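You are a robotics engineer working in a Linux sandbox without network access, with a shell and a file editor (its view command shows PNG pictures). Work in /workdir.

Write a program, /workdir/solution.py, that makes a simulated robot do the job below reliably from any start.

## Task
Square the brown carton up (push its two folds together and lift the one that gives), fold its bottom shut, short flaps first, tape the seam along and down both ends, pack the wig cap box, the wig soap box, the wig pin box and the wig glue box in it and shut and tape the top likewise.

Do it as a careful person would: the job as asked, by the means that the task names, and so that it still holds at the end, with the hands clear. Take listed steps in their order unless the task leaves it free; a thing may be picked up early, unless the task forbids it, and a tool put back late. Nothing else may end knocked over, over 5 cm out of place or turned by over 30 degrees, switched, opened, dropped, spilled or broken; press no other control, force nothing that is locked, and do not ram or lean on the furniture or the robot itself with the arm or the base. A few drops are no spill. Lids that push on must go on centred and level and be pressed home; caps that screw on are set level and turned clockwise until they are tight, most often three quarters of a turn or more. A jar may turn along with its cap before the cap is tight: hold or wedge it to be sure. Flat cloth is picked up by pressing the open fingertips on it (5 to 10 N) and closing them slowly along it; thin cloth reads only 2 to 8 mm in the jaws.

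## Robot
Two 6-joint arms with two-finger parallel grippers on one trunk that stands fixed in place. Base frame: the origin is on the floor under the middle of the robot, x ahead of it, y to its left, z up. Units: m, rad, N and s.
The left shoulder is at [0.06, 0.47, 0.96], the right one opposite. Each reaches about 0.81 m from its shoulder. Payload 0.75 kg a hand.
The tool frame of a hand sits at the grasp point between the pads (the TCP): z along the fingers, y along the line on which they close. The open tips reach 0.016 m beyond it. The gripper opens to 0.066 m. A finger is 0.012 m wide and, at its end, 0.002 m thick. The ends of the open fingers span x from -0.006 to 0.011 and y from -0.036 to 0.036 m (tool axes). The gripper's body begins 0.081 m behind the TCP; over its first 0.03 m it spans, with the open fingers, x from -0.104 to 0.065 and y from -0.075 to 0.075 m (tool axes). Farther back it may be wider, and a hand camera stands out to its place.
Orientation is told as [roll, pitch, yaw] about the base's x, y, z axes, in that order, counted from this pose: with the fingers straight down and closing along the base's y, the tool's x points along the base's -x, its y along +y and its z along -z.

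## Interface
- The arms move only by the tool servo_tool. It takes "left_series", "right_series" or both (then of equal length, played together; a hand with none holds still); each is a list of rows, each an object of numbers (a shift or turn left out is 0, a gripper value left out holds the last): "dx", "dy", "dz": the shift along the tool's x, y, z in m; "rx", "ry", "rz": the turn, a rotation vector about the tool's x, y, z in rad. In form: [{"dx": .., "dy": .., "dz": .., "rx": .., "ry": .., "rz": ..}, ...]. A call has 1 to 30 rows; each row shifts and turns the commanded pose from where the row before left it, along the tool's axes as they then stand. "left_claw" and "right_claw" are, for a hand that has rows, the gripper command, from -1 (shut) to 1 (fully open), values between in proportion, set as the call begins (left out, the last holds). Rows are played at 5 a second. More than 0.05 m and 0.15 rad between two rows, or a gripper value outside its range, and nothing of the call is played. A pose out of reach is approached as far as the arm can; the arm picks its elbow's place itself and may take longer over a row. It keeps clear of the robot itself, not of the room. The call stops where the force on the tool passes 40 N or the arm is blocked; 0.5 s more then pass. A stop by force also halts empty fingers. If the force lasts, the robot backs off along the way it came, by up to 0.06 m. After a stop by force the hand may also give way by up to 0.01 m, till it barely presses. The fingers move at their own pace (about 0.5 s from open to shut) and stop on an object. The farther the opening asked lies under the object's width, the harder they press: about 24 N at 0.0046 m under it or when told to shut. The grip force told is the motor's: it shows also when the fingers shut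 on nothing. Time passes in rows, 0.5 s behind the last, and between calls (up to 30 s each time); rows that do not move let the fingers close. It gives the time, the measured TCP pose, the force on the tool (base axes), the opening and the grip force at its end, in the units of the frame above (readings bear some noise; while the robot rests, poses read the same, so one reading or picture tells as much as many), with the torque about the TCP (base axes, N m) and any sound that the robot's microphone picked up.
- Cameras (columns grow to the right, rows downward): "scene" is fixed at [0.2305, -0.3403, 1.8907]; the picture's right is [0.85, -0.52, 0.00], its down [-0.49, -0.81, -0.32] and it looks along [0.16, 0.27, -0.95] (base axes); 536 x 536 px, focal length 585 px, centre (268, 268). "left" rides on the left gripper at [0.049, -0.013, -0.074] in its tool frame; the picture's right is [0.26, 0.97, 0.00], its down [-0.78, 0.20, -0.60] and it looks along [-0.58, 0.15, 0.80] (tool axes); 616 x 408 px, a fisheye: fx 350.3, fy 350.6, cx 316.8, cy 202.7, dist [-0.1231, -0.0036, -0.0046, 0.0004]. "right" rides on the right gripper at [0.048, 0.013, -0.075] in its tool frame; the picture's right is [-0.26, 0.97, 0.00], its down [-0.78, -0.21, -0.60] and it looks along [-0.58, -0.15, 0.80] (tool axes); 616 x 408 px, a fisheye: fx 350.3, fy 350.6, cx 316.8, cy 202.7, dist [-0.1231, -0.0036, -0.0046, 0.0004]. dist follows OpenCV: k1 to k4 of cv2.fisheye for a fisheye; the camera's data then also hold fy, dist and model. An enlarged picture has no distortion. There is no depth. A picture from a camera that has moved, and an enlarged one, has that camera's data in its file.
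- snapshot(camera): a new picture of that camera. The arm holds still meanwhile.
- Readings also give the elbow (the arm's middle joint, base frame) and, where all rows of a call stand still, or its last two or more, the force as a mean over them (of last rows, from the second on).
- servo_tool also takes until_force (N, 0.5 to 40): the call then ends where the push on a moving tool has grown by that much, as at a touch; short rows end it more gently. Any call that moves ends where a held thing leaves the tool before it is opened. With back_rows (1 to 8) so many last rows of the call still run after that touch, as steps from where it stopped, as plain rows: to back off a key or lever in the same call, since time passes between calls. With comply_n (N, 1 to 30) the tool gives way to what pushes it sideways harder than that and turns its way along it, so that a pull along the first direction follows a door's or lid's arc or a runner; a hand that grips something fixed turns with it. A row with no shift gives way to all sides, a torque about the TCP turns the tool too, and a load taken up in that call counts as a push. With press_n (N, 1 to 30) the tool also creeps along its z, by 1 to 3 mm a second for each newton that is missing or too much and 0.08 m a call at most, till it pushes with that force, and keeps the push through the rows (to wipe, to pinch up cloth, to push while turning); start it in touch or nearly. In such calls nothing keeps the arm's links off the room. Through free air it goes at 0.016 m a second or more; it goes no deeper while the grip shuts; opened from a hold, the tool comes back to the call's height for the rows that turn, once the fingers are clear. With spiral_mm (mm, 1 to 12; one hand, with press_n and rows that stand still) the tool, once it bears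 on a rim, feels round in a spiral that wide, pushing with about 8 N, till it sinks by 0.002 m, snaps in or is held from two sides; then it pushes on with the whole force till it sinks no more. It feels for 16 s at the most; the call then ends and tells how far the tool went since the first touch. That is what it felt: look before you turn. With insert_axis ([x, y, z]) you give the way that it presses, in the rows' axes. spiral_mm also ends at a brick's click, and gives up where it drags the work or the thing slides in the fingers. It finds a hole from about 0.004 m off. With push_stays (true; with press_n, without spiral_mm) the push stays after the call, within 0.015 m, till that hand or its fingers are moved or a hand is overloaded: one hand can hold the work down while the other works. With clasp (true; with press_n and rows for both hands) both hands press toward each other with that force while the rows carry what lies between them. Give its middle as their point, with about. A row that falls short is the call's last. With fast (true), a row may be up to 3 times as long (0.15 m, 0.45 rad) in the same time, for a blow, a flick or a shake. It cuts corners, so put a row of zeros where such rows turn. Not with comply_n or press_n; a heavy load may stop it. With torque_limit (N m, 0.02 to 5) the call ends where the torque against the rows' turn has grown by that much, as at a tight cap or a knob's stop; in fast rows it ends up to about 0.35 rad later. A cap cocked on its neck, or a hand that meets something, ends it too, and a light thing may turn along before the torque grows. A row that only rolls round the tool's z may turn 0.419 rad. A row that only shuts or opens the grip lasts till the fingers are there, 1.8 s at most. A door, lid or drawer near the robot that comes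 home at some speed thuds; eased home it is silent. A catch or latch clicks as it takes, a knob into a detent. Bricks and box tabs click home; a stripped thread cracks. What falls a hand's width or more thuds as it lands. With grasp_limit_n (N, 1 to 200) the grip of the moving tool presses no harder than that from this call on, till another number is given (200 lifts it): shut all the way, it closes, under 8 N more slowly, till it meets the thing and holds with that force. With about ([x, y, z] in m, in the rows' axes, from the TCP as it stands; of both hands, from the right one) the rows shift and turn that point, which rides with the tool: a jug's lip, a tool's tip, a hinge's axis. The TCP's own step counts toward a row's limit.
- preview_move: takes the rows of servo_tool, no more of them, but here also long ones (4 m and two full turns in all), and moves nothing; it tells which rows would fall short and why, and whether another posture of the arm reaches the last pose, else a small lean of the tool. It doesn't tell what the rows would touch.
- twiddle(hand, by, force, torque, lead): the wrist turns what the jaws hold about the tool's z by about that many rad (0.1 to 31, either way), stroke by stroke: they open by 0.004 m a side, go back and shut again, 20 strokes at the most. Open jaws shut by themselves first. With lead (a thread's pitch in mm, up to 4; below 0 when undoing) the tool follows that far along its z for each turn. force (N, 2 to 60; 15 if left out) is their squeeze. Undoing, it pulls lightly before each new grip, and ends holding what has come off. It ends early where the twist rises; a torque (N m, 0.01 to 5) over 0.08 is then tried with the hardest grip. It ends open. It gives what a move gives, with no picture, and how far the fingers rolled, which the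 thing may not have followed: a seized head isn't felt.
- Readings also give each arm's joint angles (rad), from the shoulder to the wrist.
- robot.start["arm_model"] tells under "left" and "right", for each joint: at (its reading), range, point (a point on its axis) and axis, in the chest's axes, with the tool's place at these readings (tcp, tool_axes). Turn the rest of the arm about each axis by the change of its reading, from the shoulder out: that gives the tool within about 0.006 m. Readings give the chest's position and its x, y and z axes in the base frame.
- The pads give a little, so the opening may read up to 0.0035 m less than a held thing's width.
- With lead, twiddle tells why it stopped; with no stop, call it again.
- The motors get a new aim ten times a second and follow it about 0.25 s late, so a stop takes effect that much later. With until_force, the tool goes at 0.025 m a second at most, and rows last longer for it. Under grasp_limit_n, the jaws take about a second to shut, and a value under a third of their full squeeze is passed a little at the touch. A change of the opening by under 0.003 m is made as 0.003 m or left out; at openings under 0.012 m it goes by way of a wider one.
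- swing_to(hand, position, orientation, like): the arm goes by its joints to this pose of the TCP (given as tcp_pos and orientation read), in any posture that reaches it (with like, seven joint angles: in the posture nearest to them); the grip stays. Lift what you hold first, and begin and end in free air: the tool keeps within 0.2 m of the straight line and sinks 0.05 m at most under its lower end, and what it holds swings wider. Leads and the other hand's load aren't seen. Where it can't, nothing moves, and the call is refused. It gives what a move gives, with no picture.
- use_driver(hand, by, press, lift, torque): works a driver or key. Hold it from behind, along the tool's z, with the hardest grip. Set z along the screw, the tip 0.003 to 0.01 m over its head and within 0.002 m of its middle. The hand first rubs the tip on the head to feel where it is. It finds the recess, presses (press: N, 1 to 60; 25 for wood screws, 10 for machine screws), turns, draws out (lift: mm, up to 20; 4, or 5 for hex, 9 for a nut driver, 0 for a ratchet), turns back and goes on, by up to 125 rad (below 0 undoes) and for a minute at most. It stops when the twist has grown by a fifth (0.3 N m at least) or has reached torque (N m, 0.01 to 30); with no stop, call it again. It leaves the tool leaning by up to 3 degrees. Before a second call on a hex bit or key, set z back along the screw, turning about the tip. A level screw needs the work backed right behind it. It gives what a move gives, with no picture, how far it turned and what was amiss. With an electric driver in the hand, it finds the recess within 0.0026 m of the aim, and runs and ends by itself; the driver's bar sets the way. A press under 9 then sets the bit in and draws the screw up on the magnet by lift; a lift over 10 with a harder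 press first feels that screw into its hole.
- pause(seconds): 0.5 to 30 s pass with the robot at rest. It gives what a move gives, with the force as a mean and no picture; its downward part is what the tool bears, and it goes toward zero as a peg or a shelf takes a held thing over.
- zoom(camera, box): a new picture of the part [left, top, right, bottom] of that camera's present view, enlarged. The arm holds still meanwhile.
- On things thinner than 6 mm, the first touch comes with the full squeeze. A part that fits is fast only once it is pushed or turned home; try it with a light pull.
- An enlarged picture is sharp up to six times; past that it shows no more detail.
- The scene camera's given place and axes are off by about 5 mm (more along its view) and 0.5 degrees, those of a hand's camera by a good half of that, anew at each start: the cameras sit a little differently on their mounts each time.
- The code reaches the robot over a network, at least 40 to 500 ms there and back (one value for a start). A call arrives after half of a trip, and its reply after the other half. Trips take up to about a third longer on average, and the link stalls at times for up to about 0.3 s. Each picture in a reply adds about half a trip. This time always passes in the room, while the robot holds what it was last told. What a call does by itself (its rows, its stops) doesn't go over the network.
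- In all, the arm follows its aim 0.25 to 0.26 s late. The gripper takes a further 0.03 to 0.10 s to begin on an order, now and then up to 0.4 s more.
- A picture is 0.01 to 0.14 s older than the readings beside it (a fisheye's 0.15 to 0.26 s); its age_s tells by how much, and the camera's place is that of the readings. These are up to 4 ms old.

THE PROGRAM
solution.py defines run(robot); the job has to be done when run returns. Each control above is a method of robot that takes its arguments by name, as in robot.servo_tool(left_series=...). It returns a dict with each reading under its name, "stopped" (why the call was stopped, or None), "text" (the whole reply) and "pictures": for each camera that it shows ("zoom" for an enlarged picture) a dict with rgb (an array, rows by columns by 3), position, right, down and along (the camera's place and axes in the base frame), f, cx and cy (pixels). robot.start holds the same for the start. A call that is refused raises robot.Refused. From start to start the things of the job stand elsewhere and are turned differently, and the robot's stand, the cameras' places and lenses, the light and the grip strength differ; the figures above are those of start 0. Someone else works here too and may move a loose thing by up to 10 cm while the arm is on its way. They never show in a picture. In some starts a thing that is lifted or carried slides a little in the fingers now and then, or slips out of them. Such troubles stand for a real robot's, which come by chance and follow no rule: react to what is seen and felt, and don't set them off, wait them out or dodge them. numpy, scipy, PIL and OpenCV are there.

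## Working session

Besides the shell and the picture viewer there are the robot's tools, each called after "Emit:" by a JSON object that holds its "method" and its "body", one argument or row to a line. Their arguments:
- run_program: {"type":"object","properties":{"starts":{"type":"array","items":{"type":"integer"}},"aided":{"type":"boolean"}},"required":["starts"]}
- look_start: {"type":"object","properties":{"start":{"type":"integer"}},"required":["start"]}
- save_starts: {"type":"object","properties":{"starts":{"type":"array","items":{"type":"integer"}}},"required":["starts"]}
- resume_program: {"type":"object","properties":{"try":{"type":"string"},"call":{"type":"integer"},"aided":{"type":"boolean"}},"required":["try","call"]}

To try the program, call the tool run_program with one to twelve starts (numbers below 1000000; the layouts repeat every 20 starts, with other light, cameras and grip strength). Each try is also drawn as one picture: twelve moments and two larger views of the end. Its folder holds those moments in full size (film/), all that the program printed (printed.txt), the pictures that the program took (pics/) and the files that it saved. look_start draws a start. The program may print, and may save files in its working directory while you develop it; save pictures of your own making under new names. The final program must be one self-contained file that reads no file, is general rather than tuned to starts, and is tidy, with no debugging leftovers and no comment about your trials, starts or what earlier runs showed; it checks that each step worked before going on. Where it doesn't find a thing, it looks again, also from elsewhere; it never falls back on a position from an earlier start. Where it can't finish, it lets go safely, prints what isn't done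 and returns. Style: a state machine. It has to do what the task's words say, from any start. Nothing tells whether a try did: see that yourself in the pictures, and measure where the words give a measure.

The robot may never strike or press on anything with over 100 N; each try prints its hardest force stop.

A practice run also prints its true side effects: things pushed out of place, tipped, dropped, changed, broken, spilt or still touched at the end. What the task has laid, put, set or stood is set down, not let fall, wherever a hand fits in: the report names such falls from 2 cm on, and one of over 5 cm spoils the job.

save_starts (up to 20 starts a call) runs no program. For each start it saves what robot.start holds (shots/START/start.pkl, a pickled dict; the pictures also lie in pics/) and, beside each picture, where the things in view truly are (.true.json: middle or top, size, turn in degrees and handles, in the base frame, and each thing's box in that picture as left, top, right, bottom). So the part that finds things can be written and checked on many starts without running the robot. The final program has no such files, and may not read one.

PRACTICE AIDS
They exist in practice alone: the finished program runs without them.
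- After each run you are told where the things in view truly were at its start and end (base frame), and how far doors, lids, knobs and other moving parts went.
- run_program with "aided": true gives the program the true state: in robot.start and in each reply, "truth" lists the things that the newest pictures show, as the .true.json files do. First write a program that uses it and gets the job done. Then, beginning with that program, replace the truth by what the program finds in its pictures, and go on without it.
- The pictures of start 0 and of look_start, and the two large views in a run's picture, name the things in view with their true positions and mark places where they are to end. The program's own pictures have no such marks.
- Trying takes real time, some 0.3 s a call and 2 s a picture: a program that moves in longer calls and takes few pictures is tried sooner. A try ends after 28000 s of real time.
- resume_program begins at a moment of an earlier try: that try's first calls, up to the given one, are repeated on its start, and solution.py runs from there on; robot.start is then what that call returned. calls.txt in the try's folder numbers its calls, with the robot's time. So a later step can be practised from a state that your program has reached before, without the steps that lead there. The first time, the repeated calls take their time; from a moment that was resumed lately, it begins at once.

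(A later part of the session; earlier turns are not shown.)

```bash
cd /workdir && cat src/m_hands.py src/m_survey.py src/n_square.py
```

```text
# ---------------------------------------------------------------- the work place

TRAYS = ("order tray", "gun tray")
GUN_PARTS = (((37, 9, 0), 0, (54, 23, 29)), ((37, 9, 0), 45, (54, 23, 29)), ((37, 9, 0), 90, (54, 23, 29)), ((37, 9, 0), 135, (54, 23, 29)),
             ((-80, -17.5, 0), 0, (74, 11, 17)), ((115, -40, 0), 0, (39, 23, 29)))
NO_LOAD = np.zeros((0, 4))


def parts(name, T, half):
    if name != GUN:
        return [(T, half)]
    return [(T @ pose(np.array(at) / 1000, rot(Z, rad(turn))), np.array(size) / 1000) for at, turn, size in GUN_PARTS]


def tip_pose(tip, R, edge=0.0):
    """The tool pose that puts the middle of the fingertips, or an edge of them, at a point."""
    return pose(tip - R @ [edge, 0, TIP], R)


def other(hand):
    return HANDS[hand == "left"]


class Bench:
    """The robot with what it knows of the things round it; maybe lists other ways in which the carton may now be."""

    def __init__(self, robot):
        self.robot, self.body = robot, Body(robot)
        self.things, self.carton, self.maybe = {}, None, []
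        self.loads = {hand: NO_LOAD for hand in HANDS}

    def shape(self, hand, width=None):
        return np.r_[hand_balls(hand, self.body[hand].width if width is None else width), self.loads[hand]]

    def fixed(self, but=()):
        """The trunk and the known things, as blocks."""
        return TRUNK + [part for name, thing in self.things.items() if name not in but for part in parts(name, *thing)]

    def arm(self, hand):
        """An arm with what it holds, as blocks."""
        arm = self.body[hand]
        return arm_blocks(hand, arm.joints, arm.width) + [(arm.at @ pose(ball[:3]), np.full(3, 0.85 * ball[3])) for ball in self.loads[hand]]

    def holds(self, hand):
        return len(self.loads[hand]) > 0

    def obstacles(self, hand):
        return self.fixed() + self.arm(other(hand)) + (self.carton.blocks() if self.carton else [])

    def free_place(self, place, heading):
        """The place nearest to a wanted one, to its left or right, where the standing carton keeps off the trays."""
        rim = np.array([(x * (LENGTH / 2 + CARD), y * (WIDTH / 2 + CARD), 0) for x in np.linspace(-1, 1, 21) for y in np.linspace(-1, 1, 15)])
        trays = [self.things[name] for name in TRAYS]
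        for aside in sorted(np.arange(-0.1, 0.16, 0.004), key=abs):
            if distances(rim @ rot(Z, heading).T + [place[0], place[1] + aside, TABLE + 0.005], trays).min() > 0.012:
                return np.array([place[0], place[1] + aside])
        raise Trouble("there is no room for the carton between the trays")

    def travel(self, hand, q, width=None):
        """Bring a hand to a posture, round all that is known to be in the way."""
        arm = self.body[hand]
        shape = self.shape(hand, max(arm.width, width or 0))
        claws = {} if width is None else {hand: width}
        start = arm.q
        if np.abs(q - start).max() < 0.06:
            return self.body.move(0.15, claws, **{hand: forward(hand, q)})
        for cost, through in detours(hand, start, q, shape, self.obstacles(hand) + [TABLE_TOP])[:3]:
            self.note("travel", hand, round(cost, 1), len(through))
            if cost > 30:
                break
            try:
                if through[0] is not start:
                    self.body.move(0.2, **{hand: forward(hand, through[0])})
                for posture in through[1:]:
                    self.body.swing(hand, forward(hand, posture), posture)
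            except self.robot.Refused:
                self.note("refused")
                start = arm.q
                continue
            if through[-1] is not q or claws:
                self.body.move(0.15, claws, **{hand: forward(hand, q)})
            return
        raise Trouble("the %s hand finds no free way" % hand)

    def enter(self, way, width=None):
        """Bring a hand to the beginning of a way."""
        self.note(way.hand, way.key, "cost %.1f gap %.0f graze %.0f" % (way.cost, way.gap * 1000, way.graze * 1000), way.q[0].round(2), way.q[-1].round(2))
        if way.cost > 100:
            raise Trouble("the %s hand can't get at its work" % way.hand)
        self.travel(way.hand, way.q[0], width)

    def draw_back(self, hand):
        """Draw a hand out of what it is at: back along its fingers, or as nearly so as the arm can."""
        arm = self.body[hand]
        back = -arm.goal[:3, 2]
        for way in (0.05 * back + 0.02 * Z, 0.06 * Z, 0.04 * unit(shoulder(hand) - arm.goal[:3, 3]) + 0.03 * Z):
            poses = dense([arm.goal, shifted(arm.goal, way)])[0]
            joints = follow(hand, arm.q, poses[1:])
            if min(room(q) for q in joints[1:]) > 0.02 and gaps(hand, joints, poses, self.shape(hand), TRUNK).min() > 0.01:
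                return self.body.move(0.08, **{hand: poses[-1]})


# ---------------------------------------------------------------- looking round

LOOKOUTS = np.array([(0.3, -0.5, 2.4, 0.1, 0.6, -0.7), (-0.2, -0.4, 2.5, 0.4, 1.1, -1.1), (-0.2, 0.3, 1.1, 0.3, 1.3, -1.8),
                     (1.2, -0.1, 2.2, -1.1, 1.4, -1.0), (0.8, -0.2, 2.0, -0.9, 0.8, -0.4), (1.2, -0.2, 2.2, -0.7, 0.8, 0.3),
                     (0.8, 0.1, 1.8, 0.1, 1.0, 0.2), (0.2, -0.4, 2.0, 0.0, 1.1, -0.6)])
PARKED, RAISED, OVERHEAD = ({hand: np.array(offsets) * [1, SIDE[hand], 1] for hand in HANDS} for offsets in (
    ((-0.1, 0.3, 0.31), (-0.03, 0.33, 0.3), (-0.13, 0.33, 0.26)),
    ((-0.12, 0.2, 0.4), (-0.05, 0.24, 0.38), (-0.16, 0.24, 0.34)),
    ((-0.04, 0.07, 0.25), (-0.09, 0.04, 0.25), (0.0, 0.12, 0.23))))


def mirrored(hand, q):
    """A posture of the right arm, as the given arm takes it."""
    s = -SIDE[hand]
    return q * np.array([s, 1, 1, s, 1, s])


def leaning_sheet(points):
    """The block of the leaflet that stands behind the work: the plane with the most spots on it."""
    points = points[distances(points, [block((0.45, -0.45, TABLE + 0.02), (1.05, 0.65, TABLE + 0.3))]) < 0]
    if len(points) < 100:
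        return None
    a, b, c = points[np.random.default_rng(0).integers(len(points), size=(3, 300))]
    normals = unit(np.cross(b - a, c - a))
    on = (np.abs(points @ normals.T - (a * normals).sum(1)) < 0.005) & (np.abs(normals[:, 0]) > 0.3)
    points = points[on[:, on.sum(0).argmax()]]
    normal = np.linalg.svd(points - points.mean(0), full_matrices=False)[2][2]
    R = aim(normal, Z)
    left, right = np.percentile(points @ R[:, 0], (1, 99))
    foot = points.mean(0) - R[:, 1] * (points[:, 2].mean() - TABLE) / R[2, 1]
    middle = foot + R[:, 0] * ((left + right) / 2 - foot @ R[:, 0]) + 0.15 * R[:, 1]
    return pose(middle, R), np.array([(right - left) / 2 + 0.03, 0.15, 0.005])


class Surveyor(Bench):

    def views(self, *hands):
        self.robot.pause(seconds=0.5)
        return [View(self.robot.snapshot(camera=hand)["pictures"][hand], self.body[hand], self.gains[hand], self.arm(other(hand)))
                for hand in hands]

    def calibrate(self):
        """Look over the table from many postures, and find the errors of the arms from what the pictures have in common."""
        self.gains = {hand: np.ones(3, np.float32) for hand in HANDS}
        views = self.views(*HANDS)
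        for hand in HANDS:
            for q in mirrored(hand, LOOKOUTS) + [0.25 * (hand == "right"), 0, 0, 0, 0, 0]:
                self.body.swing(hand, forward(hand, q), q)
                views += self.views(hand)
        sightings = Sightings(views)
        errors, meeting = sightings.fit()
        self.note("calibrated", meeting, len(sightings.pairs), [(e * np.r_[[57.3] * 6, [1000] * 3, [57.3] * 3]).round(2) for e in errors.values()])
        if meeting < 500:
            raise Trouble("the pictures have too little in common to calibrate the arms by")
        self.body.correct(errors)
        self.mounts = {view.hand: view.mount for view in views}
        self.gains = {hand: white_balance([view for view in views if view.hand == hand]) for hand in HANDS}
        for view in views:
            view.errors, view.T, view.gains = errors[view.hand], view.placed(errors[view.hand]), self.gains[view.hand]
        return views, sightings.points(errors)

    def take_stock(self):
        """Calibrate, and find the leaflet, the things on their trays and, roughly, the flat carton between them."""
        views, points = self.calibrate()
        self.dump("cal", views)
        sheet = leaning_sheet(points)
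        self.things = {"leaflet": sheet} if sheet else {}
        colours = [Colours(view) for view in views]
        for name in HALVES:
            if not self.found(name, colours):
                self.search(name)
        self.gun_home = self.things[GUN][0]
        row = np.array([self.things[name][0][:3, 3] for name in BOXES]) * [1, 1, 0]
        along = np.linalg.svd(row - row.mean(0))[2][0]
        self.things["gun tray"] = shifted(self.gun_home, (TABLE + 0.005 - self.gun_home[2, 3]) * Z), np.array([0.17, 0.075, 0.005])
        self.things["order tray"] = pose(row.mean(0) + (TABLE + 0.005) * Z, aim(Z, np.cross(Z, along))), np.array([0.16, 0.075, 0.005])
        self.carton = Carton(pose(), rad(2)).on_table(LYING, (row.mean(0) + self.gun_home[:3, 3]) / 2)

    def watch(self, hand, target, offsets):
        """Bring a hand's camera to one of some offsets from a point, which then shows between the open fingers."""
        options = [((number, roll), number / 2, [pose(target + offset, aim(-offset, X) @ rot(Z, rad(roll)) @ rot(X, rad(-9))) @ inv(self.mounts[hand])])
                   for number, offset in enumerate(np.array(offsets)) for roll in range(0, 360, 20)]
        self.enter(choose(hand, options, hand_balls(hand, JAW), self.obstacles(hand), None, self.body[hand].joints, 0.05), JAW)

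    def park(self, hand, places=PARKED):
        """Take a hand out of the way, to where its camera sees the carton."""
        self.watch(hand, self.carton.T[:3, 3], places[hand])

    def found(self, name, colours, foot=TRAY_FLOOR):
        """Whether a thing shows in some views; its place is then noted."""
        half = HALVES[name]
        taken = [self.things[GUN]] if name != GUN and GUN in self.things else []
        T, quality = fit_thing(colours, name, half, spot_thing(colours, name, half, foot, taken))
        self.tcheck(name, T, quality, colours)
        if quality < (0.35 if name == GUN else 0.12):
            return False
        self.things[name] = T, half
        return True

    def search(self, name):
        """Look for a thing from above: where it last was, and then all over its side of the table."""
        hand = "left" if name == GUN else "right"
        last = [self.things[name][0][:3, 3]] if name in self.things else []
        for place in last + [np.array([0.43, y * SIDE[hand], TABLE]) for y in (0.3, 0.45, 0.1)]:
            self.watch(hand, place, OVERHEAD[hand] * (1.2 if name == GUN else 1))
            if self.found(name, [Colours(view) for view in self.views(hand)]):
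                return
        raise Trouble("the %s isn't to be seen" % name)

    def stays(self, name, hand):
        """Whether a thing, seen from a hand that is about to take it, is still where it was noted."""
        T, half = self.things[name]
        colours = [Colours(view) for view in self.views(hand)]
        now, quality = fit_thing(colours, name, half, T)
        self.tcheck(name, now, quality, colours)
        turn = wrap(np.arctan2(now[1, 0], now[0, 0]) - np.arctan2(T[1, 0], T[0, 0]), np.pi)
        return quality > 0.1 and gap(now, T)[0] < 0.009 and abs(turn) < rad(8)

    def find_carton(self, first=PARKED):
        """Look at the carton from both sides, and from higher up if need be; gives the views."""
        for places in (first, RAISED):
            for hand in HANDS:
                self.park(hand, places)
            views = self.views(*HANDS)
            edges, fits = [Edges(view) for view in views], []
            guesses = [self.carton] + [guess for guess in self.maybe if guess is not self.carton]
            for reach, turn in ((0.03, rad(15)), (0.12, rad(36))):
                fits += [fit_carton(edges, guess, reach, turn) for guess in guesses]
                best = max(fits, key=lambda fit: fit[1])[0]
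                if clearness(edges, best) > 0.085:
                    break
            self.kcheck(views, best, clearness(edges, best), fits)
            if clearness(edges, best) > 0.05:
                self.carton, self.maybe = best, [best]
                return views
        raise Trouble("the carton isn't to be seen")

    def follow_carton(self, hand):
        """Check with one parked hand that the carton still stands where it was seen."""
        edges = [Edges(view) for view in self.views(hand)]
        k = fit_carton(edges, self.carton, 0.02, rad(9))[0]
        self.kcheck([e.view for e in edges], k, clearness(edges, k), [])
        if clearness(edges, k) < 0.06 or gap(k.T, self.carton.T)[0] > 0.008:
            self.find_carton()


# ---------------------------------------------------------------- squaring the carton up

LYING = np.column_stack([Y, Z, X])
BUCKLING = ((22, 0.0), (27, 0.0015), (29, -0.003))
OPENING = np.array([(20, 0, 13), (30, 0, 10), (45, 2, 7), (60, 4, 6), (75, 6, 5), (90, 9, 4),
                    (101, 11, 4), (112, 22, 4), (122, 32, 4), (129, 39, 4), (131, 41, 5)], float)
EASING = ((120, 32), (108, 20), (96, 8), (88, 0))
LEAVING = ((0.02, 0.01), (0.03, 0.06))
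SQUARED_Y, EDGE, PINNING = 0.065, 0.0055, 9


class Squarer(Surveyor):

    def flat_shift(self):
        """How far to drag the flat carton, so that it is within easy reach and leaves both hands room."""
        k = self.carton
        left_hand = apply(k.T, [0.215, 0.047, -0.015])
        right_side = apply(k.T, [(-0.185, 0, -0.127), (-0.21, 0, 0), (-0.185, 0, 0.127)])

        def cost(shift):
            return (tight(distances(left_hand + shift, parts(GUN, *self.things[GUN])), 0.055)
                    + tight(distances(right_side + shift, [self.things["order tray"]]).min(), 0.025)
                    + (max(abs(k.T[0, 3] + shift[0] - 0.41) - 0.015, 0) / 0.012) ** 2 + 8 * np.linalg.norm(shift))

        best = min(grid(0.18, 0.005), key=cost)
        return best * (cost(0 * best) > cost(best) + 1.5)

    def drag_flat(self):
        """Press the flat carton down with open fingertips, ahead of its middle, and pull it along the table."""
        k, shift = self.carton, self.flat_shift()
        top = np.r_[(k.T[:3, 3] + 0.075 * unit(shift))[:2], TABLE + 2 * CARD]
        ways = []
        for hand in HANDS:
            out, options = unit((top - shoulder(hand)) * [1, 1, 0]), []
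            for lean in (0, 6, 12):
                at = tip_pose(top, aim(out * np.sin(rad(lean)) - Z * np.cos(rad(lean)), np.cross(Z, out)))
                options.append((lean, (lean / 8) ** 2, [shifted(at, d) for d in (0.04 * Z, 0.008 * Z, 0 * Z, shift, shift + 0.04 * Z)]))
            ways.append(choose(hand, options, hand_balls(hand, 0.045), self.fixed(), None, self.body[hand].joints))
        way = min(ways, key=lambda way: way.cost)
        hand = way.hand
        self.enter(way, 0.045)
        self.body.move(0.06, push={hand: [0 * Z, -7 * Z]}, **{hand: way.path[1:3]})
        self.body.move(0.03, push={hand: 4 * unit(shift) - 7 * Z}, **{hand: way.path[3]})
        self.body.move(0.08, push={hand: 0 * Z}, **{hand: way.path[4]})
        self.carton = k.at(shifted(k.T, shift))

    def square(self):
        """Push the two folds together, lift the right one, bend the carton well past square and let it spring back."""
        k = self.carton
        across = unit(k.T[:3, 0] * [1, 1, 0])
        foot = np.r_[k.panels()["front"][0][:2, 3], TABLE] - across * LENGTH / 2
        begun = np.degrees(k.corner) if k.corner > rad(12) else 0
        stages = np.array([(begun, 0, np.interp(begun, *OPENING.T[[0, 2]]))] + [s for s in OPENING if s[0] > begun + 5])
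        slide = 0 if begun else np.clip(foot[1] + LENGTH / 2 - SQUARED_Y, 0, 0.14)
        found = {hand: np.zeros(3) for hand in HANDS}

        def fold(hand, corner, tilt, key, off=0.0, up=0.0):
            """The pose that puts the edge of the shut fingertips on a fold's hinge."""
            lean, flip, more = key
            if hand == "left":
                reach = LENGTH * np.array([np.cos(rad(tilt)), np.sin(rad(tilt))])
                steep, lean = np.interp(corner, (25, 90), (71, 42 + more)), lean - np.interp(corner, (25, 90), (0, 10))
            else:
                angle = rad(max(corner, 2) - tilt)
                reach = WIDTH * np.array([-np.cos(angle), np.sin(angle)])
                steep = np.interp(corner, (25, 90, 160), (60 + more, 52, 35))
            tip = foot + found[hand] + (reach[0] + SIDE[hand] * off - np.interp(corner, (20, 85), (0, slide))) * across + (reach[1] + CARD + up) * Z
            fingers = -SIDE[hand] * across * np.cos(rad(steep)) - Z * np.sin(rad(steep))
            return tip_pose(tip, rot(across, -rad(lean)) @ aim(fingers, flip * SIDE[hand] * np.cross(across, Z)), -EDGE * flip)

        def shaped(corner, tilt):
            state = Carton(pose(R=rot(np.cross(across, Z), rad(tilt)) @ aim(np.cross(across, Z), Z)), rad(max(corner, 2)))
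            left = apply(state.panels()["front"][0], [LENGTH / 2, 0, -CARD / 2])
            return state.at(shifted(state.T, apply(fold("left", corner, tilt, (0, 1, 0)), [-EDGE, 0, TIP]) - left)).blocks()

        def lying(corner, share):
            middle = foot + (LENGTH / 2 - share * slide - WIDTH / 2 * np.cos(rad(corner))) * across
            return Carton(k.T, rad(corner)).on_table(aim(np.cross(across, Z), Z), middle)

        ways, course = {}, [s[:2] for s in stages] + list(EASING)
        scene = [([], [])] * 2 + [([], shaped(*s)) for s in course]
        for hand, leans in (("left", (15, 25, 35)), ("right", (0, 10, 20, 30))):
            keys = [(lean, flip, more) for lean in leans for flip in (1, -1) for more in (0, 8)]
            options = [(key, ((key[0] - leans[0]) / 20) ** 2 + 0.5 * (key[1] < 0) + key[2] / 10,
                        [fold(hand, begun, 0, key, 0.016, up) for up in (0.04, 0)] + [fold(hand, *s, key) for s in course]
                        + [fold(hand, 88, 0, key, *step) for step in LEAVING]) for key in keys]
            ways[hand] = choose(hand, options, hand_balls(hand, 0), self.fixed(but=TRAYS), lambda key: scene, self.body[hand].joints)
        for way in ways.values():
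            self.enter(way, 0.0)

        def both(corner, tilt, off=0.0, up=0.0):
            return {hand: fold(hand, corner, tilt, way.key, off, up) for hand, way in ways.items()}

        def diagonal(poses):
            left, right = (apply(poses[hand], [-EDGE * ways[hand].key[1], 0, TIP]) for hand in HANDS)
            return left - right

        def span():
            return np.linalg.norm(diagonal({hand: self.body[hand].at for hand in HANDS}))

        def run(speed, states):
            poses = [both(corner, tilt) for corner, tilt, _ in states]
            push = {hand: [-SIDE[hand] * force * unit(diagonal(p)) - PINNING * Z * (hand == "left" and corner < 25) for (corner, _, force), p in zip(states, poses)]
                    for hand in HANDS}
            self.body.move(speed, push=push, rows=3, **{hand: [p[hand] for p in poses] for hand in HANDS})

        def over_table(hand, T):
            return apply(T, [EDGE * ways[hand].key[1], 0, TIP])[2] - TABLE

        def buckles(force, higher):
            found["right"][2] += higher
            self.body.move(0.05, push={"left": -PINNING * Z, "right": 0 * Z}, **both(0, 0, 0.01))
            self.body.settle("right", within=0.001)
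            self.body.move(0.02, **both(0, 0, -0.005))
            for hand in HANDS:
                found[hand] += (self.body[hand].miss() @ across - SIDE[hand] * 0.005) * across
                self.body[hand].yield_to(both(0, 0)[hand])
            run(0.03, [(0, 0, force)])
            flat, riding = span(), self.body["left"].miss()[2]
            self.check("pressed")
            if abs(flat - LENGTH - WIDTH) > 0.014:
                raise Trouble("the fingertips don't bear on the folds")
            if riding < 0.002:
                run(0.02, [(8, 0, force), OPENING[0]])
                self.note("span", round(flat * 1000, 1), round(span() * 1000, 1), {hand: (1000 * off).round(1) for hand, off in found.items()})
                self.check("opening")
                if flat - 0.014 < span() < flat - 0.0025:
                    return True
            run(0.05, [(0, 0, 6)])
            return False

        self.body.move(0.1, **both(begun, 0, 0.016, 0.01))
        feeling = {hand: both(begun, 0, 0.016)[hand] for hand in HANDS[:1 if begun else 2]}
        self.body.move(0.025, push={hand: -6 * Z for hand in feeling},
                       **{hand: shifted(T, -(over_table(hand, T) + 0.002) * Z) for hand, T in feeling.items()})
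        for hand in feeling:
            found[hand][2] = over_table(hand, self.body[hand].at)
        self.note("table", {hand: (1000 * off).round(1) for hand, off in found.items()})
        if max(off[2] for off in found.values()) > 0.005:
            raise Trouble("a hand has come down on something")
        self.maybe += [lying(corner, share) for corner, share in ((90, 1), (70, 1), (45, 0.5), (20, 0))]
        if begun:
            self.body.move(0.03, **both(begun, 0, 0.013))
        elif not any(buckles(*attempt) for attempt in BUCKLING):
            raise Trouble("the flat carton doesn't open")
        run(0.045, stages[0 if begun else 2:])
        self.check("opened")
        self.robot.pause(seconds=17)
        self.check("held")
        run(0.06, [(*state, 1) for state in EASING])
        self.body.move(0.08, push={hand: 0 * Z for hand in HANDS}, **{hand: [both(88, 0, *step)[hand] for step in LEAVING] for hand in HANDS})
        self.carton = lying(90, 1)
```

```bash
cd /workdir && cat src/p_flaps.py src/q_tape.py
```

```text
# ---------------------------------------------------------------- turning the carton up and folding its flaps

SEAM = rad(35)
HANGING = rad(62)


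class Folder(Squarer):

    def turn_up(self, place):
        """Pinch the upper one of the near flaps, swing the lying carton under it and tip it onto its far flaps."""
        k = self.carton
        hinge, foot = np.array([0, (WIDTH + CARD) / 2, -HEIGHT / 2]), np.array([0, -WIDTH / 2 - CARD, HEIGHT / 2 + FLAP])
        turn = wrap(SEAM - k.heading())
        stood = k.on_table(rot(Z, turn) @ k.T[:3, :3] @ rot(X, np.pi / 2), place)

        def rolled(angle, lift):
            share = np.clip(angle / HANGING, 0, 1)
            R = rot(Z, turn * share) @ k.T[:3, :3] @ rot(X, angle)
            edge = apply(k.T, foot) * (1 - share) + apply(stood.T, foot) * share
            return pose(edge - R @ foot + lift * Z, R)

        def grip(T, bend, slant, flip, along, depth=0.026, aside=0.0, back=0.0):
            R = rot(X, bend) @ rot(Y, -slant) @ aim(Z, flip * Y)
            return T @ tip_pose(hinge + along * X + rot(X, bend) @ [0, aside, depth - FLAP] - back * R[:, 2], R)

        def path(pitch, *hold):
            open_at = k.T @ pose(rot(X, pitch) @ [0, 0, FLAP] - FLAP * Z)
            swing = [grip(rolled(s * HANGING, 0.025 * min(3 * s, 1)), pitch + s * (rad(30) - pitch), *hold) for s in np.linspace(0, 1, 8)]
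            tip = [grip(rolled(rad(a), lift), rad(bend), *hold) for a, bend, lift in ((72, 24, 0.008), (81, 15, 0.002), (90, 5, -0.002))]
            return ([grip(open_at, pitch, *hold, 0.03, 0.016, back) for back in (0.06, 0)] + swing + tip
                    + [grip(stood.T, rad(5), *hold, back=0.06)])

        keys = [(pitch, slant, flip, along) for pitch in rad([10, 20, 30, 38]) for slant in rad([-45, -30, -15, 0, 15, 30, 45])
                for flip in (1, -1) for along in (-0.04, 0, 0.04)]
        options = [(key, ((key[0] - rad(15)) / rad(12)) ** 2 + (key[1] / rad(45)) ** 2 + (key[3] / 0.05) ** 2, path(*key)) for key in keys]
        scene = [(k.blocks(but=[("back", "lower")]), [])] * 2
        way = min((choose(hand, options, hand_balls(hand, 0.05), self.fixed(), lambda key: scene, self.body[hand].joints, 0.015)
                   for hand in HANDS), key=lambda way: way.cost)
        hand = way.hand
        self.enter(way, 0.06)
        self.body.move(0.06, **{hand: way.path[1]})
        self.body.move(0.03, {hand: 0.0}, rows=4, **{hand: way.path[2]})
        self.note("pinched", self.body[hand].width)
        self.maybe += [stood.flipped(), k.on_table(rot(Z, turn / 2) @ k.T[:3, :3], place)]
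        try:
            if self.body[hand].width < 0.0012:
                raise Trouble("the fingers have missed the flap")
            self.body.move(0.12, **{hand: way.path[3:-4]})
            self.check("hanging")
            self.body.move(0.08, **{hand: way.path[-4:-1]})
            self.check("down")
        finally:
            self.body.grip(**{hand: 0.03})
        self.body.move(0.08, **{hand: way.path[-1]})
        self.carton = stood.flipped()

    def pair(self, walls, stages, variants, shared):
        """Plan both hands pushing two facing flaps; stages are (flap angle, reach from the hinge, stand-off)."""
        states = [self.carton.folded(walls.values(), angle) for angle, _, _ in stages]
        best = None
        for cost, offset in shared:
            ways = {}
            for hand in ("right", "left"):
                wall = walls[hand]
                tips = [k.on_flap(wall, r, off) + k.T[:3, :3] @ offset for k, (_, r, off) in zip(states, stages)]
                options = [(key, price, [tip_pose(tip, self.carton.T[:3, :3] @ R) for tip, R in zip(tips, axes)])
                           for key, price, axes in variants[hand]]
                mate = [arm_blocks("right", q, 0) for q in ways["right"].q] if ways else [[]] * len(states)
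                mine = [(wall, "upper"), wall]
                near = [(w, "upper") for w in WALLS if states[-1].flaps[4] > 1]
                scene = [(k.blocks(but=mine + near) + blocks, [k.panels()[name] for name in mine]) for k, blocks in zip(states, mate)]
                ways[hand] = choose(hand, options, hand_balls(hand, 0), self.fixed(), lambda key: scene, self.body[hand].joints)
            total = cost + sum(way.cost for way in ways.values())
            if best is None or total < best[0]:
                best = total, ways
        return best[1]

    def press(self, ways, walls, angles, force, seconds):
        """Run both hands along their ways against the flaps, keep them there for a while and come back."""
        for way in ways.values():
            self.enter(way, 0.0)
        self.body.move(0.1, **{hand: way.path[1:3] for hand, way in ways.items()})
        pushes = {hand: [-force * self.carton.folded([wall], a).panels()[wall, "upper"][0][:3, 2] for a in angles[3:]]
                  for hand, wall in walls.items()}
        self.body.move(0.07, push=pushes, **{hand: way.path[3:] for hand, way in ways.items()})
        self.check("pushed")
        if angles[-1] > np.pi / 2:
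            self.body.settle(*HANDS, within=0.004, tries=1)
            self.check("settled")
        self.robot.pause(seconds=seconds)
        self.check("held")
        away = {hand: 0.045 * Z + 0.03 * self.carton.panels()[wall][0][:3, 2] for hand, wall in walls.items()}
        self.body.move(0.12, push={hand: 0 * Z for hand in HANDS},
                       **{hand: way.path[:3:-1] + [shifted(way.path[4], away[hand])] for hand, way in ways.items()})

    def fold_short(self, deepest, seconds):
        """Push both short flaps far past level and keep them there, so that they spring back to about level."""
        angles = rad([-5, -5, 0, 20, 40, 60, 80, 100, 120, 136, deepest])
        stages = [(a, np.interp(a, rad([90, 130]), [0.055, 0.044]), 0.002) for a in angles]
        stages[:2] = [(angles[0], 0.1, 0.028), (angles[0], 0.055, 0.025)]
        variants = {hand: [((first, tilt, flip), ((35 - first) / 15) ** 2,
                            [rot(X, rad(tilt)) @ aim(-Z * np.cos(a) - SIDE[hand] * X * np.sin(a), flip * X)
                             for a in np.interp(angles, rad([0, 90, 130, 160]), rad([first, 0.57 * first, 0.23 * first, -2]))])
                           for first in (35, 20) for tilt in (-36, -28, -20, -10, 0, 10, 20, 28, 36) for flip in (1, -1)] for hand in HANDS}
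        walls = {"left": "left", "right": "right"}
        ways = self.pair(walls, stages, variants, [((s / 0.04) ** 2, s * Y) for s in (-0.04, -0.02, 0, 0.02, 0.04)])
        self.press(ways, walls, angles, 3.0, seconds)
        self.carton = self.carton.folded(walls.values(), rad(92))

    def fold_long(self):
        """Push both long flaps down flat; let go, they stand like a low roof."""
        angles = rad([-10, -10, 0, 15, 30, 45, 60, 75, 90])
        stages = [(a, 0.056, 0.002) for a in angles]
        wide = 0.025 + 0.06 * np.sin(max(0, -self.carton.flaps[[4, 6]].min()))
        stages[:2] = [(angles[0], 0.11, wide + 0.005), (angles[0], 0.056, wide)]
        stages[-1] = (angles[-1], 0.056, -0.001)
        variants = {hand: [((out, along, spin), (along / 60) ** 2,
                            [rot(X, -SIDE[hand] * rad(out + extra)) @ rot(Y, rad(along)) @ DOWN @ rot(Z, rad(spin))
                             for extra in np.interp(angles, rad([0, 90]), [15, 0])])
                           for out in (0, 12, 24, 36) for along in (-40, -20, 0, 20, 40) for spin in (0, 90, 180, 270)] for hand in HANDS}
        walls = {"left": "back", "right": "front"}
        ways = self.pair(walls, stages, variants, [((s / 0.04) ** 2, s * X) for s in (-0.04, 0)])
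        self.press(ways, walls, angles, 3.5, 3)
        self.carton = self.carton.folded(walls.values(), rad(52))


# ---------------------------------------------------------------- the tape gun

ROLLER, ROLLER_RADIUS = np.array([0.1415, -0.0505, 0.003]), 0.012
PINCHED = np.array([-0.095, -0.0175, 0.004])
HUNG = np.array([-0.107, -0.02, 0.014])
CHOKED = np.array([-0.046, -0.019, 0.012])
PIVOT = rad(130)
FREE, TRAILS, LEADS = rad([0, 3, -6])
GUN_WEIGHT, SLIDING = 3.0, 0.026
LOOSE, SWIVEL, FIRM, HARDEST = 6, 10, 21, 200
BALANCED = rad(21)
HALF = LENGTH / 2 + CARD
END, TOP = HALF + ROLLER_RADIUS, ROLLER_RADIUS
FACING_ENDS = {"left": ((0.12, 0.3, 0.22), (0.08, 0.3, 0.22)), "right": ((-0.16, -0.25, 0.25), (-0.12, -0.28, 0.25))}
GUN_BALLS = np.array([(141.5, -50.5, z, 12) for z in (-17, 0, 17)] + [(x, -17.5, 0, 17) for x in (-137, -110, -80, -50)]
                     + [(37 + 32 * np.cos(a), 9 + 32 * np.sin(a), z, 22) for a in np.arange(8) * np.pi / 4 for z in (-7, 7)]
                     + [(105, -30, z, 16) for z in (-13, 13)]) / 1000


def gun_hold(pivot, pinch=PINCHED, play=0.0):
    """The tool in the gun's frame, once the gun has swung this far between the fingertips and tipped in its play."""
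    return pose(pinch, rot(Z, -play) @ rot(Y, -pivot) @ DOWN) @ pose((0.004 - TIP) * Z)


def gun_raised(G, angle, tilt, pinch, lean=0.0, play=0.0):
    """The tool's pose, tilted by so much, when the gun that lay at G is raised about its roller by an angle."""
    share = angle / (np.pi / 2)
    R = G[:3, :3] @ rot(Y, angle) @ rot(Z, lean * share ** 2)
    edge = ROLLER * [1, 1, 0] - HALVES[GUN] * Z
    drawn = np.array([-np.clip(G[0, 3] - 0.33, 0.07, 0.16), 0.04, 0])
    foot = apply(G, edge + drawn * min(1.6 * share + 0.6 * min(share, 0.45), 1)) + ROLLER_RADIUS * np.sin(angle) * Z
    return pose(foot - R @ edge, R) @ gun_hold(angle + tilt, pinch, play * share ** 2)


def gun_standing(G, pinch, pivot):
    return gun_raised(G, np.pi / 2, pivot - np.pi / 2, pinch, BALANCED)


def gun_on(roller, lean):
    """The gun in a seam's frame (x the way of taping, z up), its handle leaning ahead of the roller."""
    R = rot(Y, lean) @ np.column_stack([-Z, -X, Y])
    return pose(roller - R @ ROLLER, R)


def seam_frame(k):
    return k.T @ pose((HEIGHT / 2 + CARD) * Z, rot(Z, np.pi))


def fit_hold(colours, tool):
    """Pinch, pivot and play of the gun in the fingers, as some views from the other hand show them; and how well they do."""
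    covers = [Cover(picture, GUN) for picture in colours]
    steps = np.r_[0.004, 0.002, 0.004, rad(3), rad(2)]

    def weights(values):
        return covered(covers, GUN, tool @ inv(gun_hold(values[3], values[:3], values[4])), HALVES[GUN])

    def polished(values):
        simplex = values / steps + np.r_[np.zeros((1, 5)), np.eye(5)]
        return steps * minimize(lambda v: -weights(v * steps)[0], simplex[0], method="Nelder-Mead",
                                options={"initial_simplex": simplex, "xatol": 0.05, "fatol": np.inf}).x

    tries = sorted((np.array([x, PINCHED[1], z, pivot, 0]) for x in np.arange(-0.12, -0.02, 0.012) for z in (-0.012, 0, 0.012)
                    for pivot in rad(np.arange(90, 170, 8))), key=lambda values: weights(values)[0])
    best = max(map(polished, tries[-3:]), key=lambda values: weights(values)[0])
    weight, pixels = weights(best)
    return best, weight / (pixels + 300)


def tape_shares(views, k):
    """How much of the tape shows in some views: down the far wall, along the seam, and down the near wall."""
    S, colours, shares = seam_frame(k), [Colours(view) for view in views], []
    walls = [(side * X, [[(side * HALF, 0, -z) for z in np.linspace(0.008, 0.03, 6)]]) for side in (-1, 1)]
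    for normal, places in (walls[0], (Z, [[(s, y, 0) for s in np.linspace(-0.1, 0.1, 21)] for y in (-0.006, 0.006)]), walls[1]):
        points, shown = apply(S, places), 0
        for picture in colours:
            facing = unit(picture.view.T[:3, 3] - points) @ S[:3, :3] @ normal > 0.2
            shown = np.maximum(shown, facing * read_out(picture.orange.astype(np.float32), picture.view.pixels(points)))
        shares.append((shown > 0.3).all(0).mean())
    return np.array(shares)


class Taper(Folder):

    def carry(self, pivot, pinch):
        self.pivot, self.pinch = pivot, pinch
        self.loads["left"] = np.c_[apply(inv(gun_hold(pivot, pinch, FREE)), GUN_BALLS[:, :3]), GUN_BALLS[:, 3]]

    def grip_handle(self, force, rows=4):
        self.body.grip(rows=rows, limit=force, left=0.0)
        if not 0.016 < self.body["left"].width < 0.03:
            raise Trouble("the fingers aren't on the gun's handle")

    def regrip(self, T, force):
        """Slide the open fingers along the handle of the standing gun, and shut them again."""
        self.body.grip(rows=2, left=SLIDING)
        self.gcheck("open")
        self.body.move(0.08, left=T)
        self.gcheck("slid")
        self.grip_handle(force)

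    def fetch_gun(self):
        """Pinch the handle, lift the gun till it hangs, stand it on its roller and take it again close to the roll."""
        G = self.things[GUN][0]
        rising = [shifted(gun_raised(G, s * np.pi / 2, s ** 2 * (PIVOT - np.pi / 2), PINCHED), 0.05 * s ** 4 * Z) for s in np.linspace(0, 1, 9)]
        self.enter(choose("left", [(0, 0, [shifted(rising[0], 0.07 * Z)] + rising)], hand_balls("left", 0.05), self.fixed(but=[GUN]),
                          None, self.body["left"].joints), 0.05)
        if not self.stays(GUN, "left"):
            raise Trouble("the tape gun has been moved")
        self.body.move(0.08, left=rising[0])
        self.body.settle("left")
        self.grip_handle(FIRM)
        self.gcheck("gripped")
        del self.things[GUN]
        self.carry(PIVOT, HUNG)
        self.body.move(0.12, push={"left": np.outer(np.linspace(1, GUN_WEIGHT, 8), Z)}, left=rising[1:])
        self.gcheck("lifted")
        self.grip_handle(LOOSE, 5)
        self.gcheck("hangs")
        self.grip_handle(FIRM, 1)
        standing = gun_standing(G, HUNG, PIVOT)
        self.body.move(0.08, push={"left": [GUN_WEIGHT * Z, 0 * Z]}, left=[shifted(standing, 0.02 * Z), standing])
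        self.gcheck("stands")
        self.regrip(gun_standing(G, CHOKED, PIVOT), HARDEST)
        self.carry(PIVOT, CHOKED)
        self.body.move(0.1, push={"left": GUN_WEIGHT * Z}, left=shifted(self.body["left"].goal, 0.04 * Z))
        self.gcheck("lifted")

    def measure_gun(self):
        """Show the gun to the right hand's camera from two sides, to find how it sits in the fingers."""
        left, axes = self.body["left"], seam_frame(self.carton)[:3, :3]
        self.enter(choose("left", [(0, 0, [self.gun_at(-0.03, 0.08, 0, FREE)])], self.shape("left"), self.fixed(), None, left.joints))
        for bearings in ((35, 75), (25, 60)):
            views = []
            for a in rad(bearings):
                self.watch("right", apply(left.at @ inv(gun_hold(self.pivot, self.pinch)), 0.02 * X),
                           [axes @ [r * np.cos(a), r * np.sin(a), z] for r, z in ((0.28, 0.1), (0.28, 0.04), (0.24, 0.15))])
                views += self.views("right")
                views[-1].hidden = []
            values, quality = fit_hold([Colours(view) for view in views], left.at)
            self.hcheck(views, values, quality)
            if quality > 0.6:
                return self.carry(values[3], values[:3])
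        raise Trouble("the gun doesn't show in the left hand")

    def return_gun(self):
        """Stand the gun on its roller, take it again far up the handle and lay it down where it lay."""
        G = self.gun_home
        standing = gun_standing(G, self.pinch, self.pivot)
        sliding = [gun_standing(G, PINCHED + 0.006 * Z, pivot) for pivot in (PIVOT, rad(110))]
        sinking = [gun_raised(G, rad(angle), rad(tilt), PINCHED + 0.006 * Z * angle / 90, BALANCED)
                   for angle, tilt in ((77, 33), (64, 46), (52, 38), (40, 28), (27, 18), (13, 8), (0, 0))]
        path = [shifted(standing, 0.05 * Z), standing] + sliding + sinking
        self.enter(choose("left", [(0, 0, path)], hand_balls("left", 0.03), self.fixed(), None, self.body["left"].joints))
        self.gcheck("above")
        self.body.move(0.06, push={"left": [GUN_WEIGHT * Z, 0 * Z]}, left=[shifted(standing, 0.012 * Z), shifted(standing, -0.003 * Z)])
        self.gcheck("stands")
        self.regrip(sliding, FIRM)
        self.carry(rad(110), PINCHED)
        self.gcheck("shut")
        self.body.move(0.1, push={"left": Z}, left=sinking[:2])
        self.gcheck("tilted")
        self.grip_handle(SWIVEL, 1)
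        self.body.move(0.12, left=sinking[2:])
        self.gcheck("lies")
        self.body.grip(rows=2, limit=HARDEST, left=0.045)
        self.loads["left"], self.things[GUN] = NO_LOAD, (G, HALVES[GUN])
        self.body.move(0.12, push={"left": 0 * Z}, left=shifted(sinking[-1], 0.08 * Z))
        self.gcheck("left")

    def hold_flaps(self, along=0.07):
        """Press both long flaps flat with the open fingertips of the right hand."""
        S = seam_frame(self.carton)
        options = []
        for lean in (25, 35, 45):
            for flip in (1, -1):
                R = rot(Y, rad(lean)) @ aim(-Z, flip * Y)
                options.append(((lean, flip), ((lean - 35) / 20) ** 2, [S @ tip_pose(along * X + z * Z, R, 0.005 * np.sign(-R[2, 0])) for z in (0.075, 0.04, 0.0)]))
        way = choose("right", options, hand_balls("right", 0.052), self.fixed(), None, self.body["right"].joints)
        self.enter(way, 0.052)
        self.body.move(0.06, push={"right": [0 * Z, -9 * Z]}, right=[way.path[1], shifted(way.path[2], 0.005 * Z)])
        self.check("holds")
        if self.body["right"].miss()[2] > 0.008:
            raise Trouble("the long flaps don't go down")

    def hold_side(self):
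        """Move the right hand out of the gun's way, and pin the carton down beside the seam."""
        S = seam_frame(self.carton)
        lane = [(S @ pose([0.1, 0, 0.15]), np.array([0.25, 0.032, 0.15]))]
        options = []
        for out in (20, 30, 40, 50):
            for ahead in (0, 15, 30, 45):
                for spin in range(0, 360, 45):
                    R = rot(Y, rad(ahead)) @ rot(X, rad(-out)) @ DOWN @ rot(Z, rad(spin))
                    side = S @ tip_pose(np.array([0.06, 0.058, 0.0]), R)
                    options.append(((out, ahead, spin), (out / 50) ** 2 + (ahead / 60) ** 2, [shifted(side, 0.03 * Z), side]))
        way = choose("right", options, hand_balls("right", 0), self.fixed() + lane, None, self.body["right"].joints, 0.03)
        self.body.move(0.08, right=shifted(self.body["right"].goal, 0.03 * Z), push={"right": 0 * Z})
        self.body.move(0.12, {"right": 0.0}, right=way.path[0])
        self.body.move(0.05, right=shifted(way.path[1], 0.004 * Z), push={"right": -9 * Z})

    def gun_at(self, s, z, lean, play):
        """The left hand's pose that puts the roller's axle at a place along the seam and over the carton's top."""
        return seam_frame(self.carton) @ gun_on(np.array([s, 0, z]), rad(lean)) @ gun_hold(self.pivot, self.pinch, play)

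    def roll(self, *stations, speed=0.05):
        """Take the roller through stations (s, z, lean, play, push along, push down); tells what was heard."""
        ahead = seam_frame(self.carton)[:3, 0]
        self.body.move(speed, rows=2, left=[self.gun_at(*at[:4]) for at in stations],
                       push={"left": [(GUN_WEIGHT - at[5]) * Z + at[4] * ahead for at in stations]})
        self.gcheck(str(np.round(stations[-1], 3).tolist()))
        if np.linalg.norm(self.body["left"].miss()) > 0.011 or not 0.016 < self.body["left"].width < 0.0265:
            raise Trouble("the roller has caught on something")
        return str(self.body.reply.get("heard"))

    def bear(self, s, way, z, lean, play):
        """Press the roller on an end wall till the tape takes or the load spreads the fingers; gives where it was sent."""
        least = self.body["left"].width
        for depth in np.arange(0, 0.037, 0.006):
            heard = self.roll((s + way * depth, z, lean, play, way * 3.5, 0))
            least = min(least, self.body["left"].width)
            if "rip" in heard or self.body["left"].width > least + 0.0014:
                break
        return s + way * (depth + 0.005)

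    def run_tape(self):
        """Roll the tape up the far wall, along the seam and down the near wall, and cut it there."""
        self.roll((-END - 0.02, 0.02, 0, FREE, 0, 0), (-END - 0.02, -0.043, 0, FREE, 0, 0), speed=0.08)
        s = self.bear(-END - 0.004, 1, -0.043, 10, TRAILS)
        self.roll((s, -0.004, 10, TRAILS, 3.5, 0), speed=0.03)
        self.roll((-END, 0.002, 6, FREE, 0, 0), (-END, 0.022, 6, FREE, 0, 0), (0.02 - HALF, 0.022, 6, FREE, 0, 0))
        self.roll((0.02 - HALF, TOP, 8, FREE, 0, 6))
        self.roll((0.012 - HALF, TOP, 8, FREE, 0, 6))
        self.roll((-0.075, TOP, 8, FREE, 0, 7))
        self.roll((-0.045, TOP, 8, FREE, 0, 7))
        self.hold_side()
        for s in (0.0, 0.05, HALF - 0.01):
            self.roll((s, TOP, 8, FREE, 0, 6.5))
        self.roll((HALF - 0.01, TOP + 0.015, 15, FREE, 0, 0), (END + 0.012, TOP + 0.008, 54, FREE, 0, 0), speed=0.1)
        self.roll((END + 0.012, -0.006, 54, FREE, 0, 0))
        s = self.bear(END, -1, -0.006, 52, LEADS)
        self.roll((s, -0.04, 52, LEADS, -3.5, 0), speed=0.03)
        for lean in (44, 38, 32):
            if "snap" in self.roll((s, -0.04, lean, LEADS, -3.5, 0), speed=0.1):
                break

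    def lift_gun(self):
        """Take the roller off the carton from wherever it is, and far enough up to part tape that still runs to it."""
        G = inv(seam_frame(self.carton)) @ self.body["left"].at @ inv(gun_hold(self.pivot, self.pinch))
        s, _, z = apply(G, ROLLER)
        lean = np.degrees(np.arctan2(-G[0, 0], -G[2, 0]))
        out = np.sign(s) * (END + 0.035) if z < 0.005 and abs(s) > 0.07 else s
        stations = ((out, z + 0.005, lean), (out, max(z, 0.03), min(lean, 20)), (np.clip(s, -HALF, HALF), 0.08 if z < -0.02 else 0.125, 5))
        self.body.move(0.1, left=[self.gun_at(*at, FREE) for at in stations], push={"left": np.tile(GUN_WEIGHT * Z, (3, 1))})

    def lay_tape(self):
        """Hold the long flaps down with the right hand and tape them with the left."""
        stations = ((-END - 0.03, 0.03, 0, FREE), (-END - 0.03, -0.045, 0, FREE), (0, TOP, 8, FREE), (END, TOP, 8, FREE), (END, -0.05, 52, LEADS))
        way = choose("left", [(0, 0, [self.gun_at(*at) for at in stations])], self.shape("left"), self.fixed(), None, self.body["left"].joints)
        self.enter(way)
        self.hold_flaps()
        self.carton = self.carton.folded(("front", "back"), np.pi / 2)
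        try:
            self.run_tape()
        finally:
            self.lift_gun()
        self.body.move(0.08, right=shifted(self.body["right"].goal, 0.06 * Z), push={"right": 0 * Z})
```

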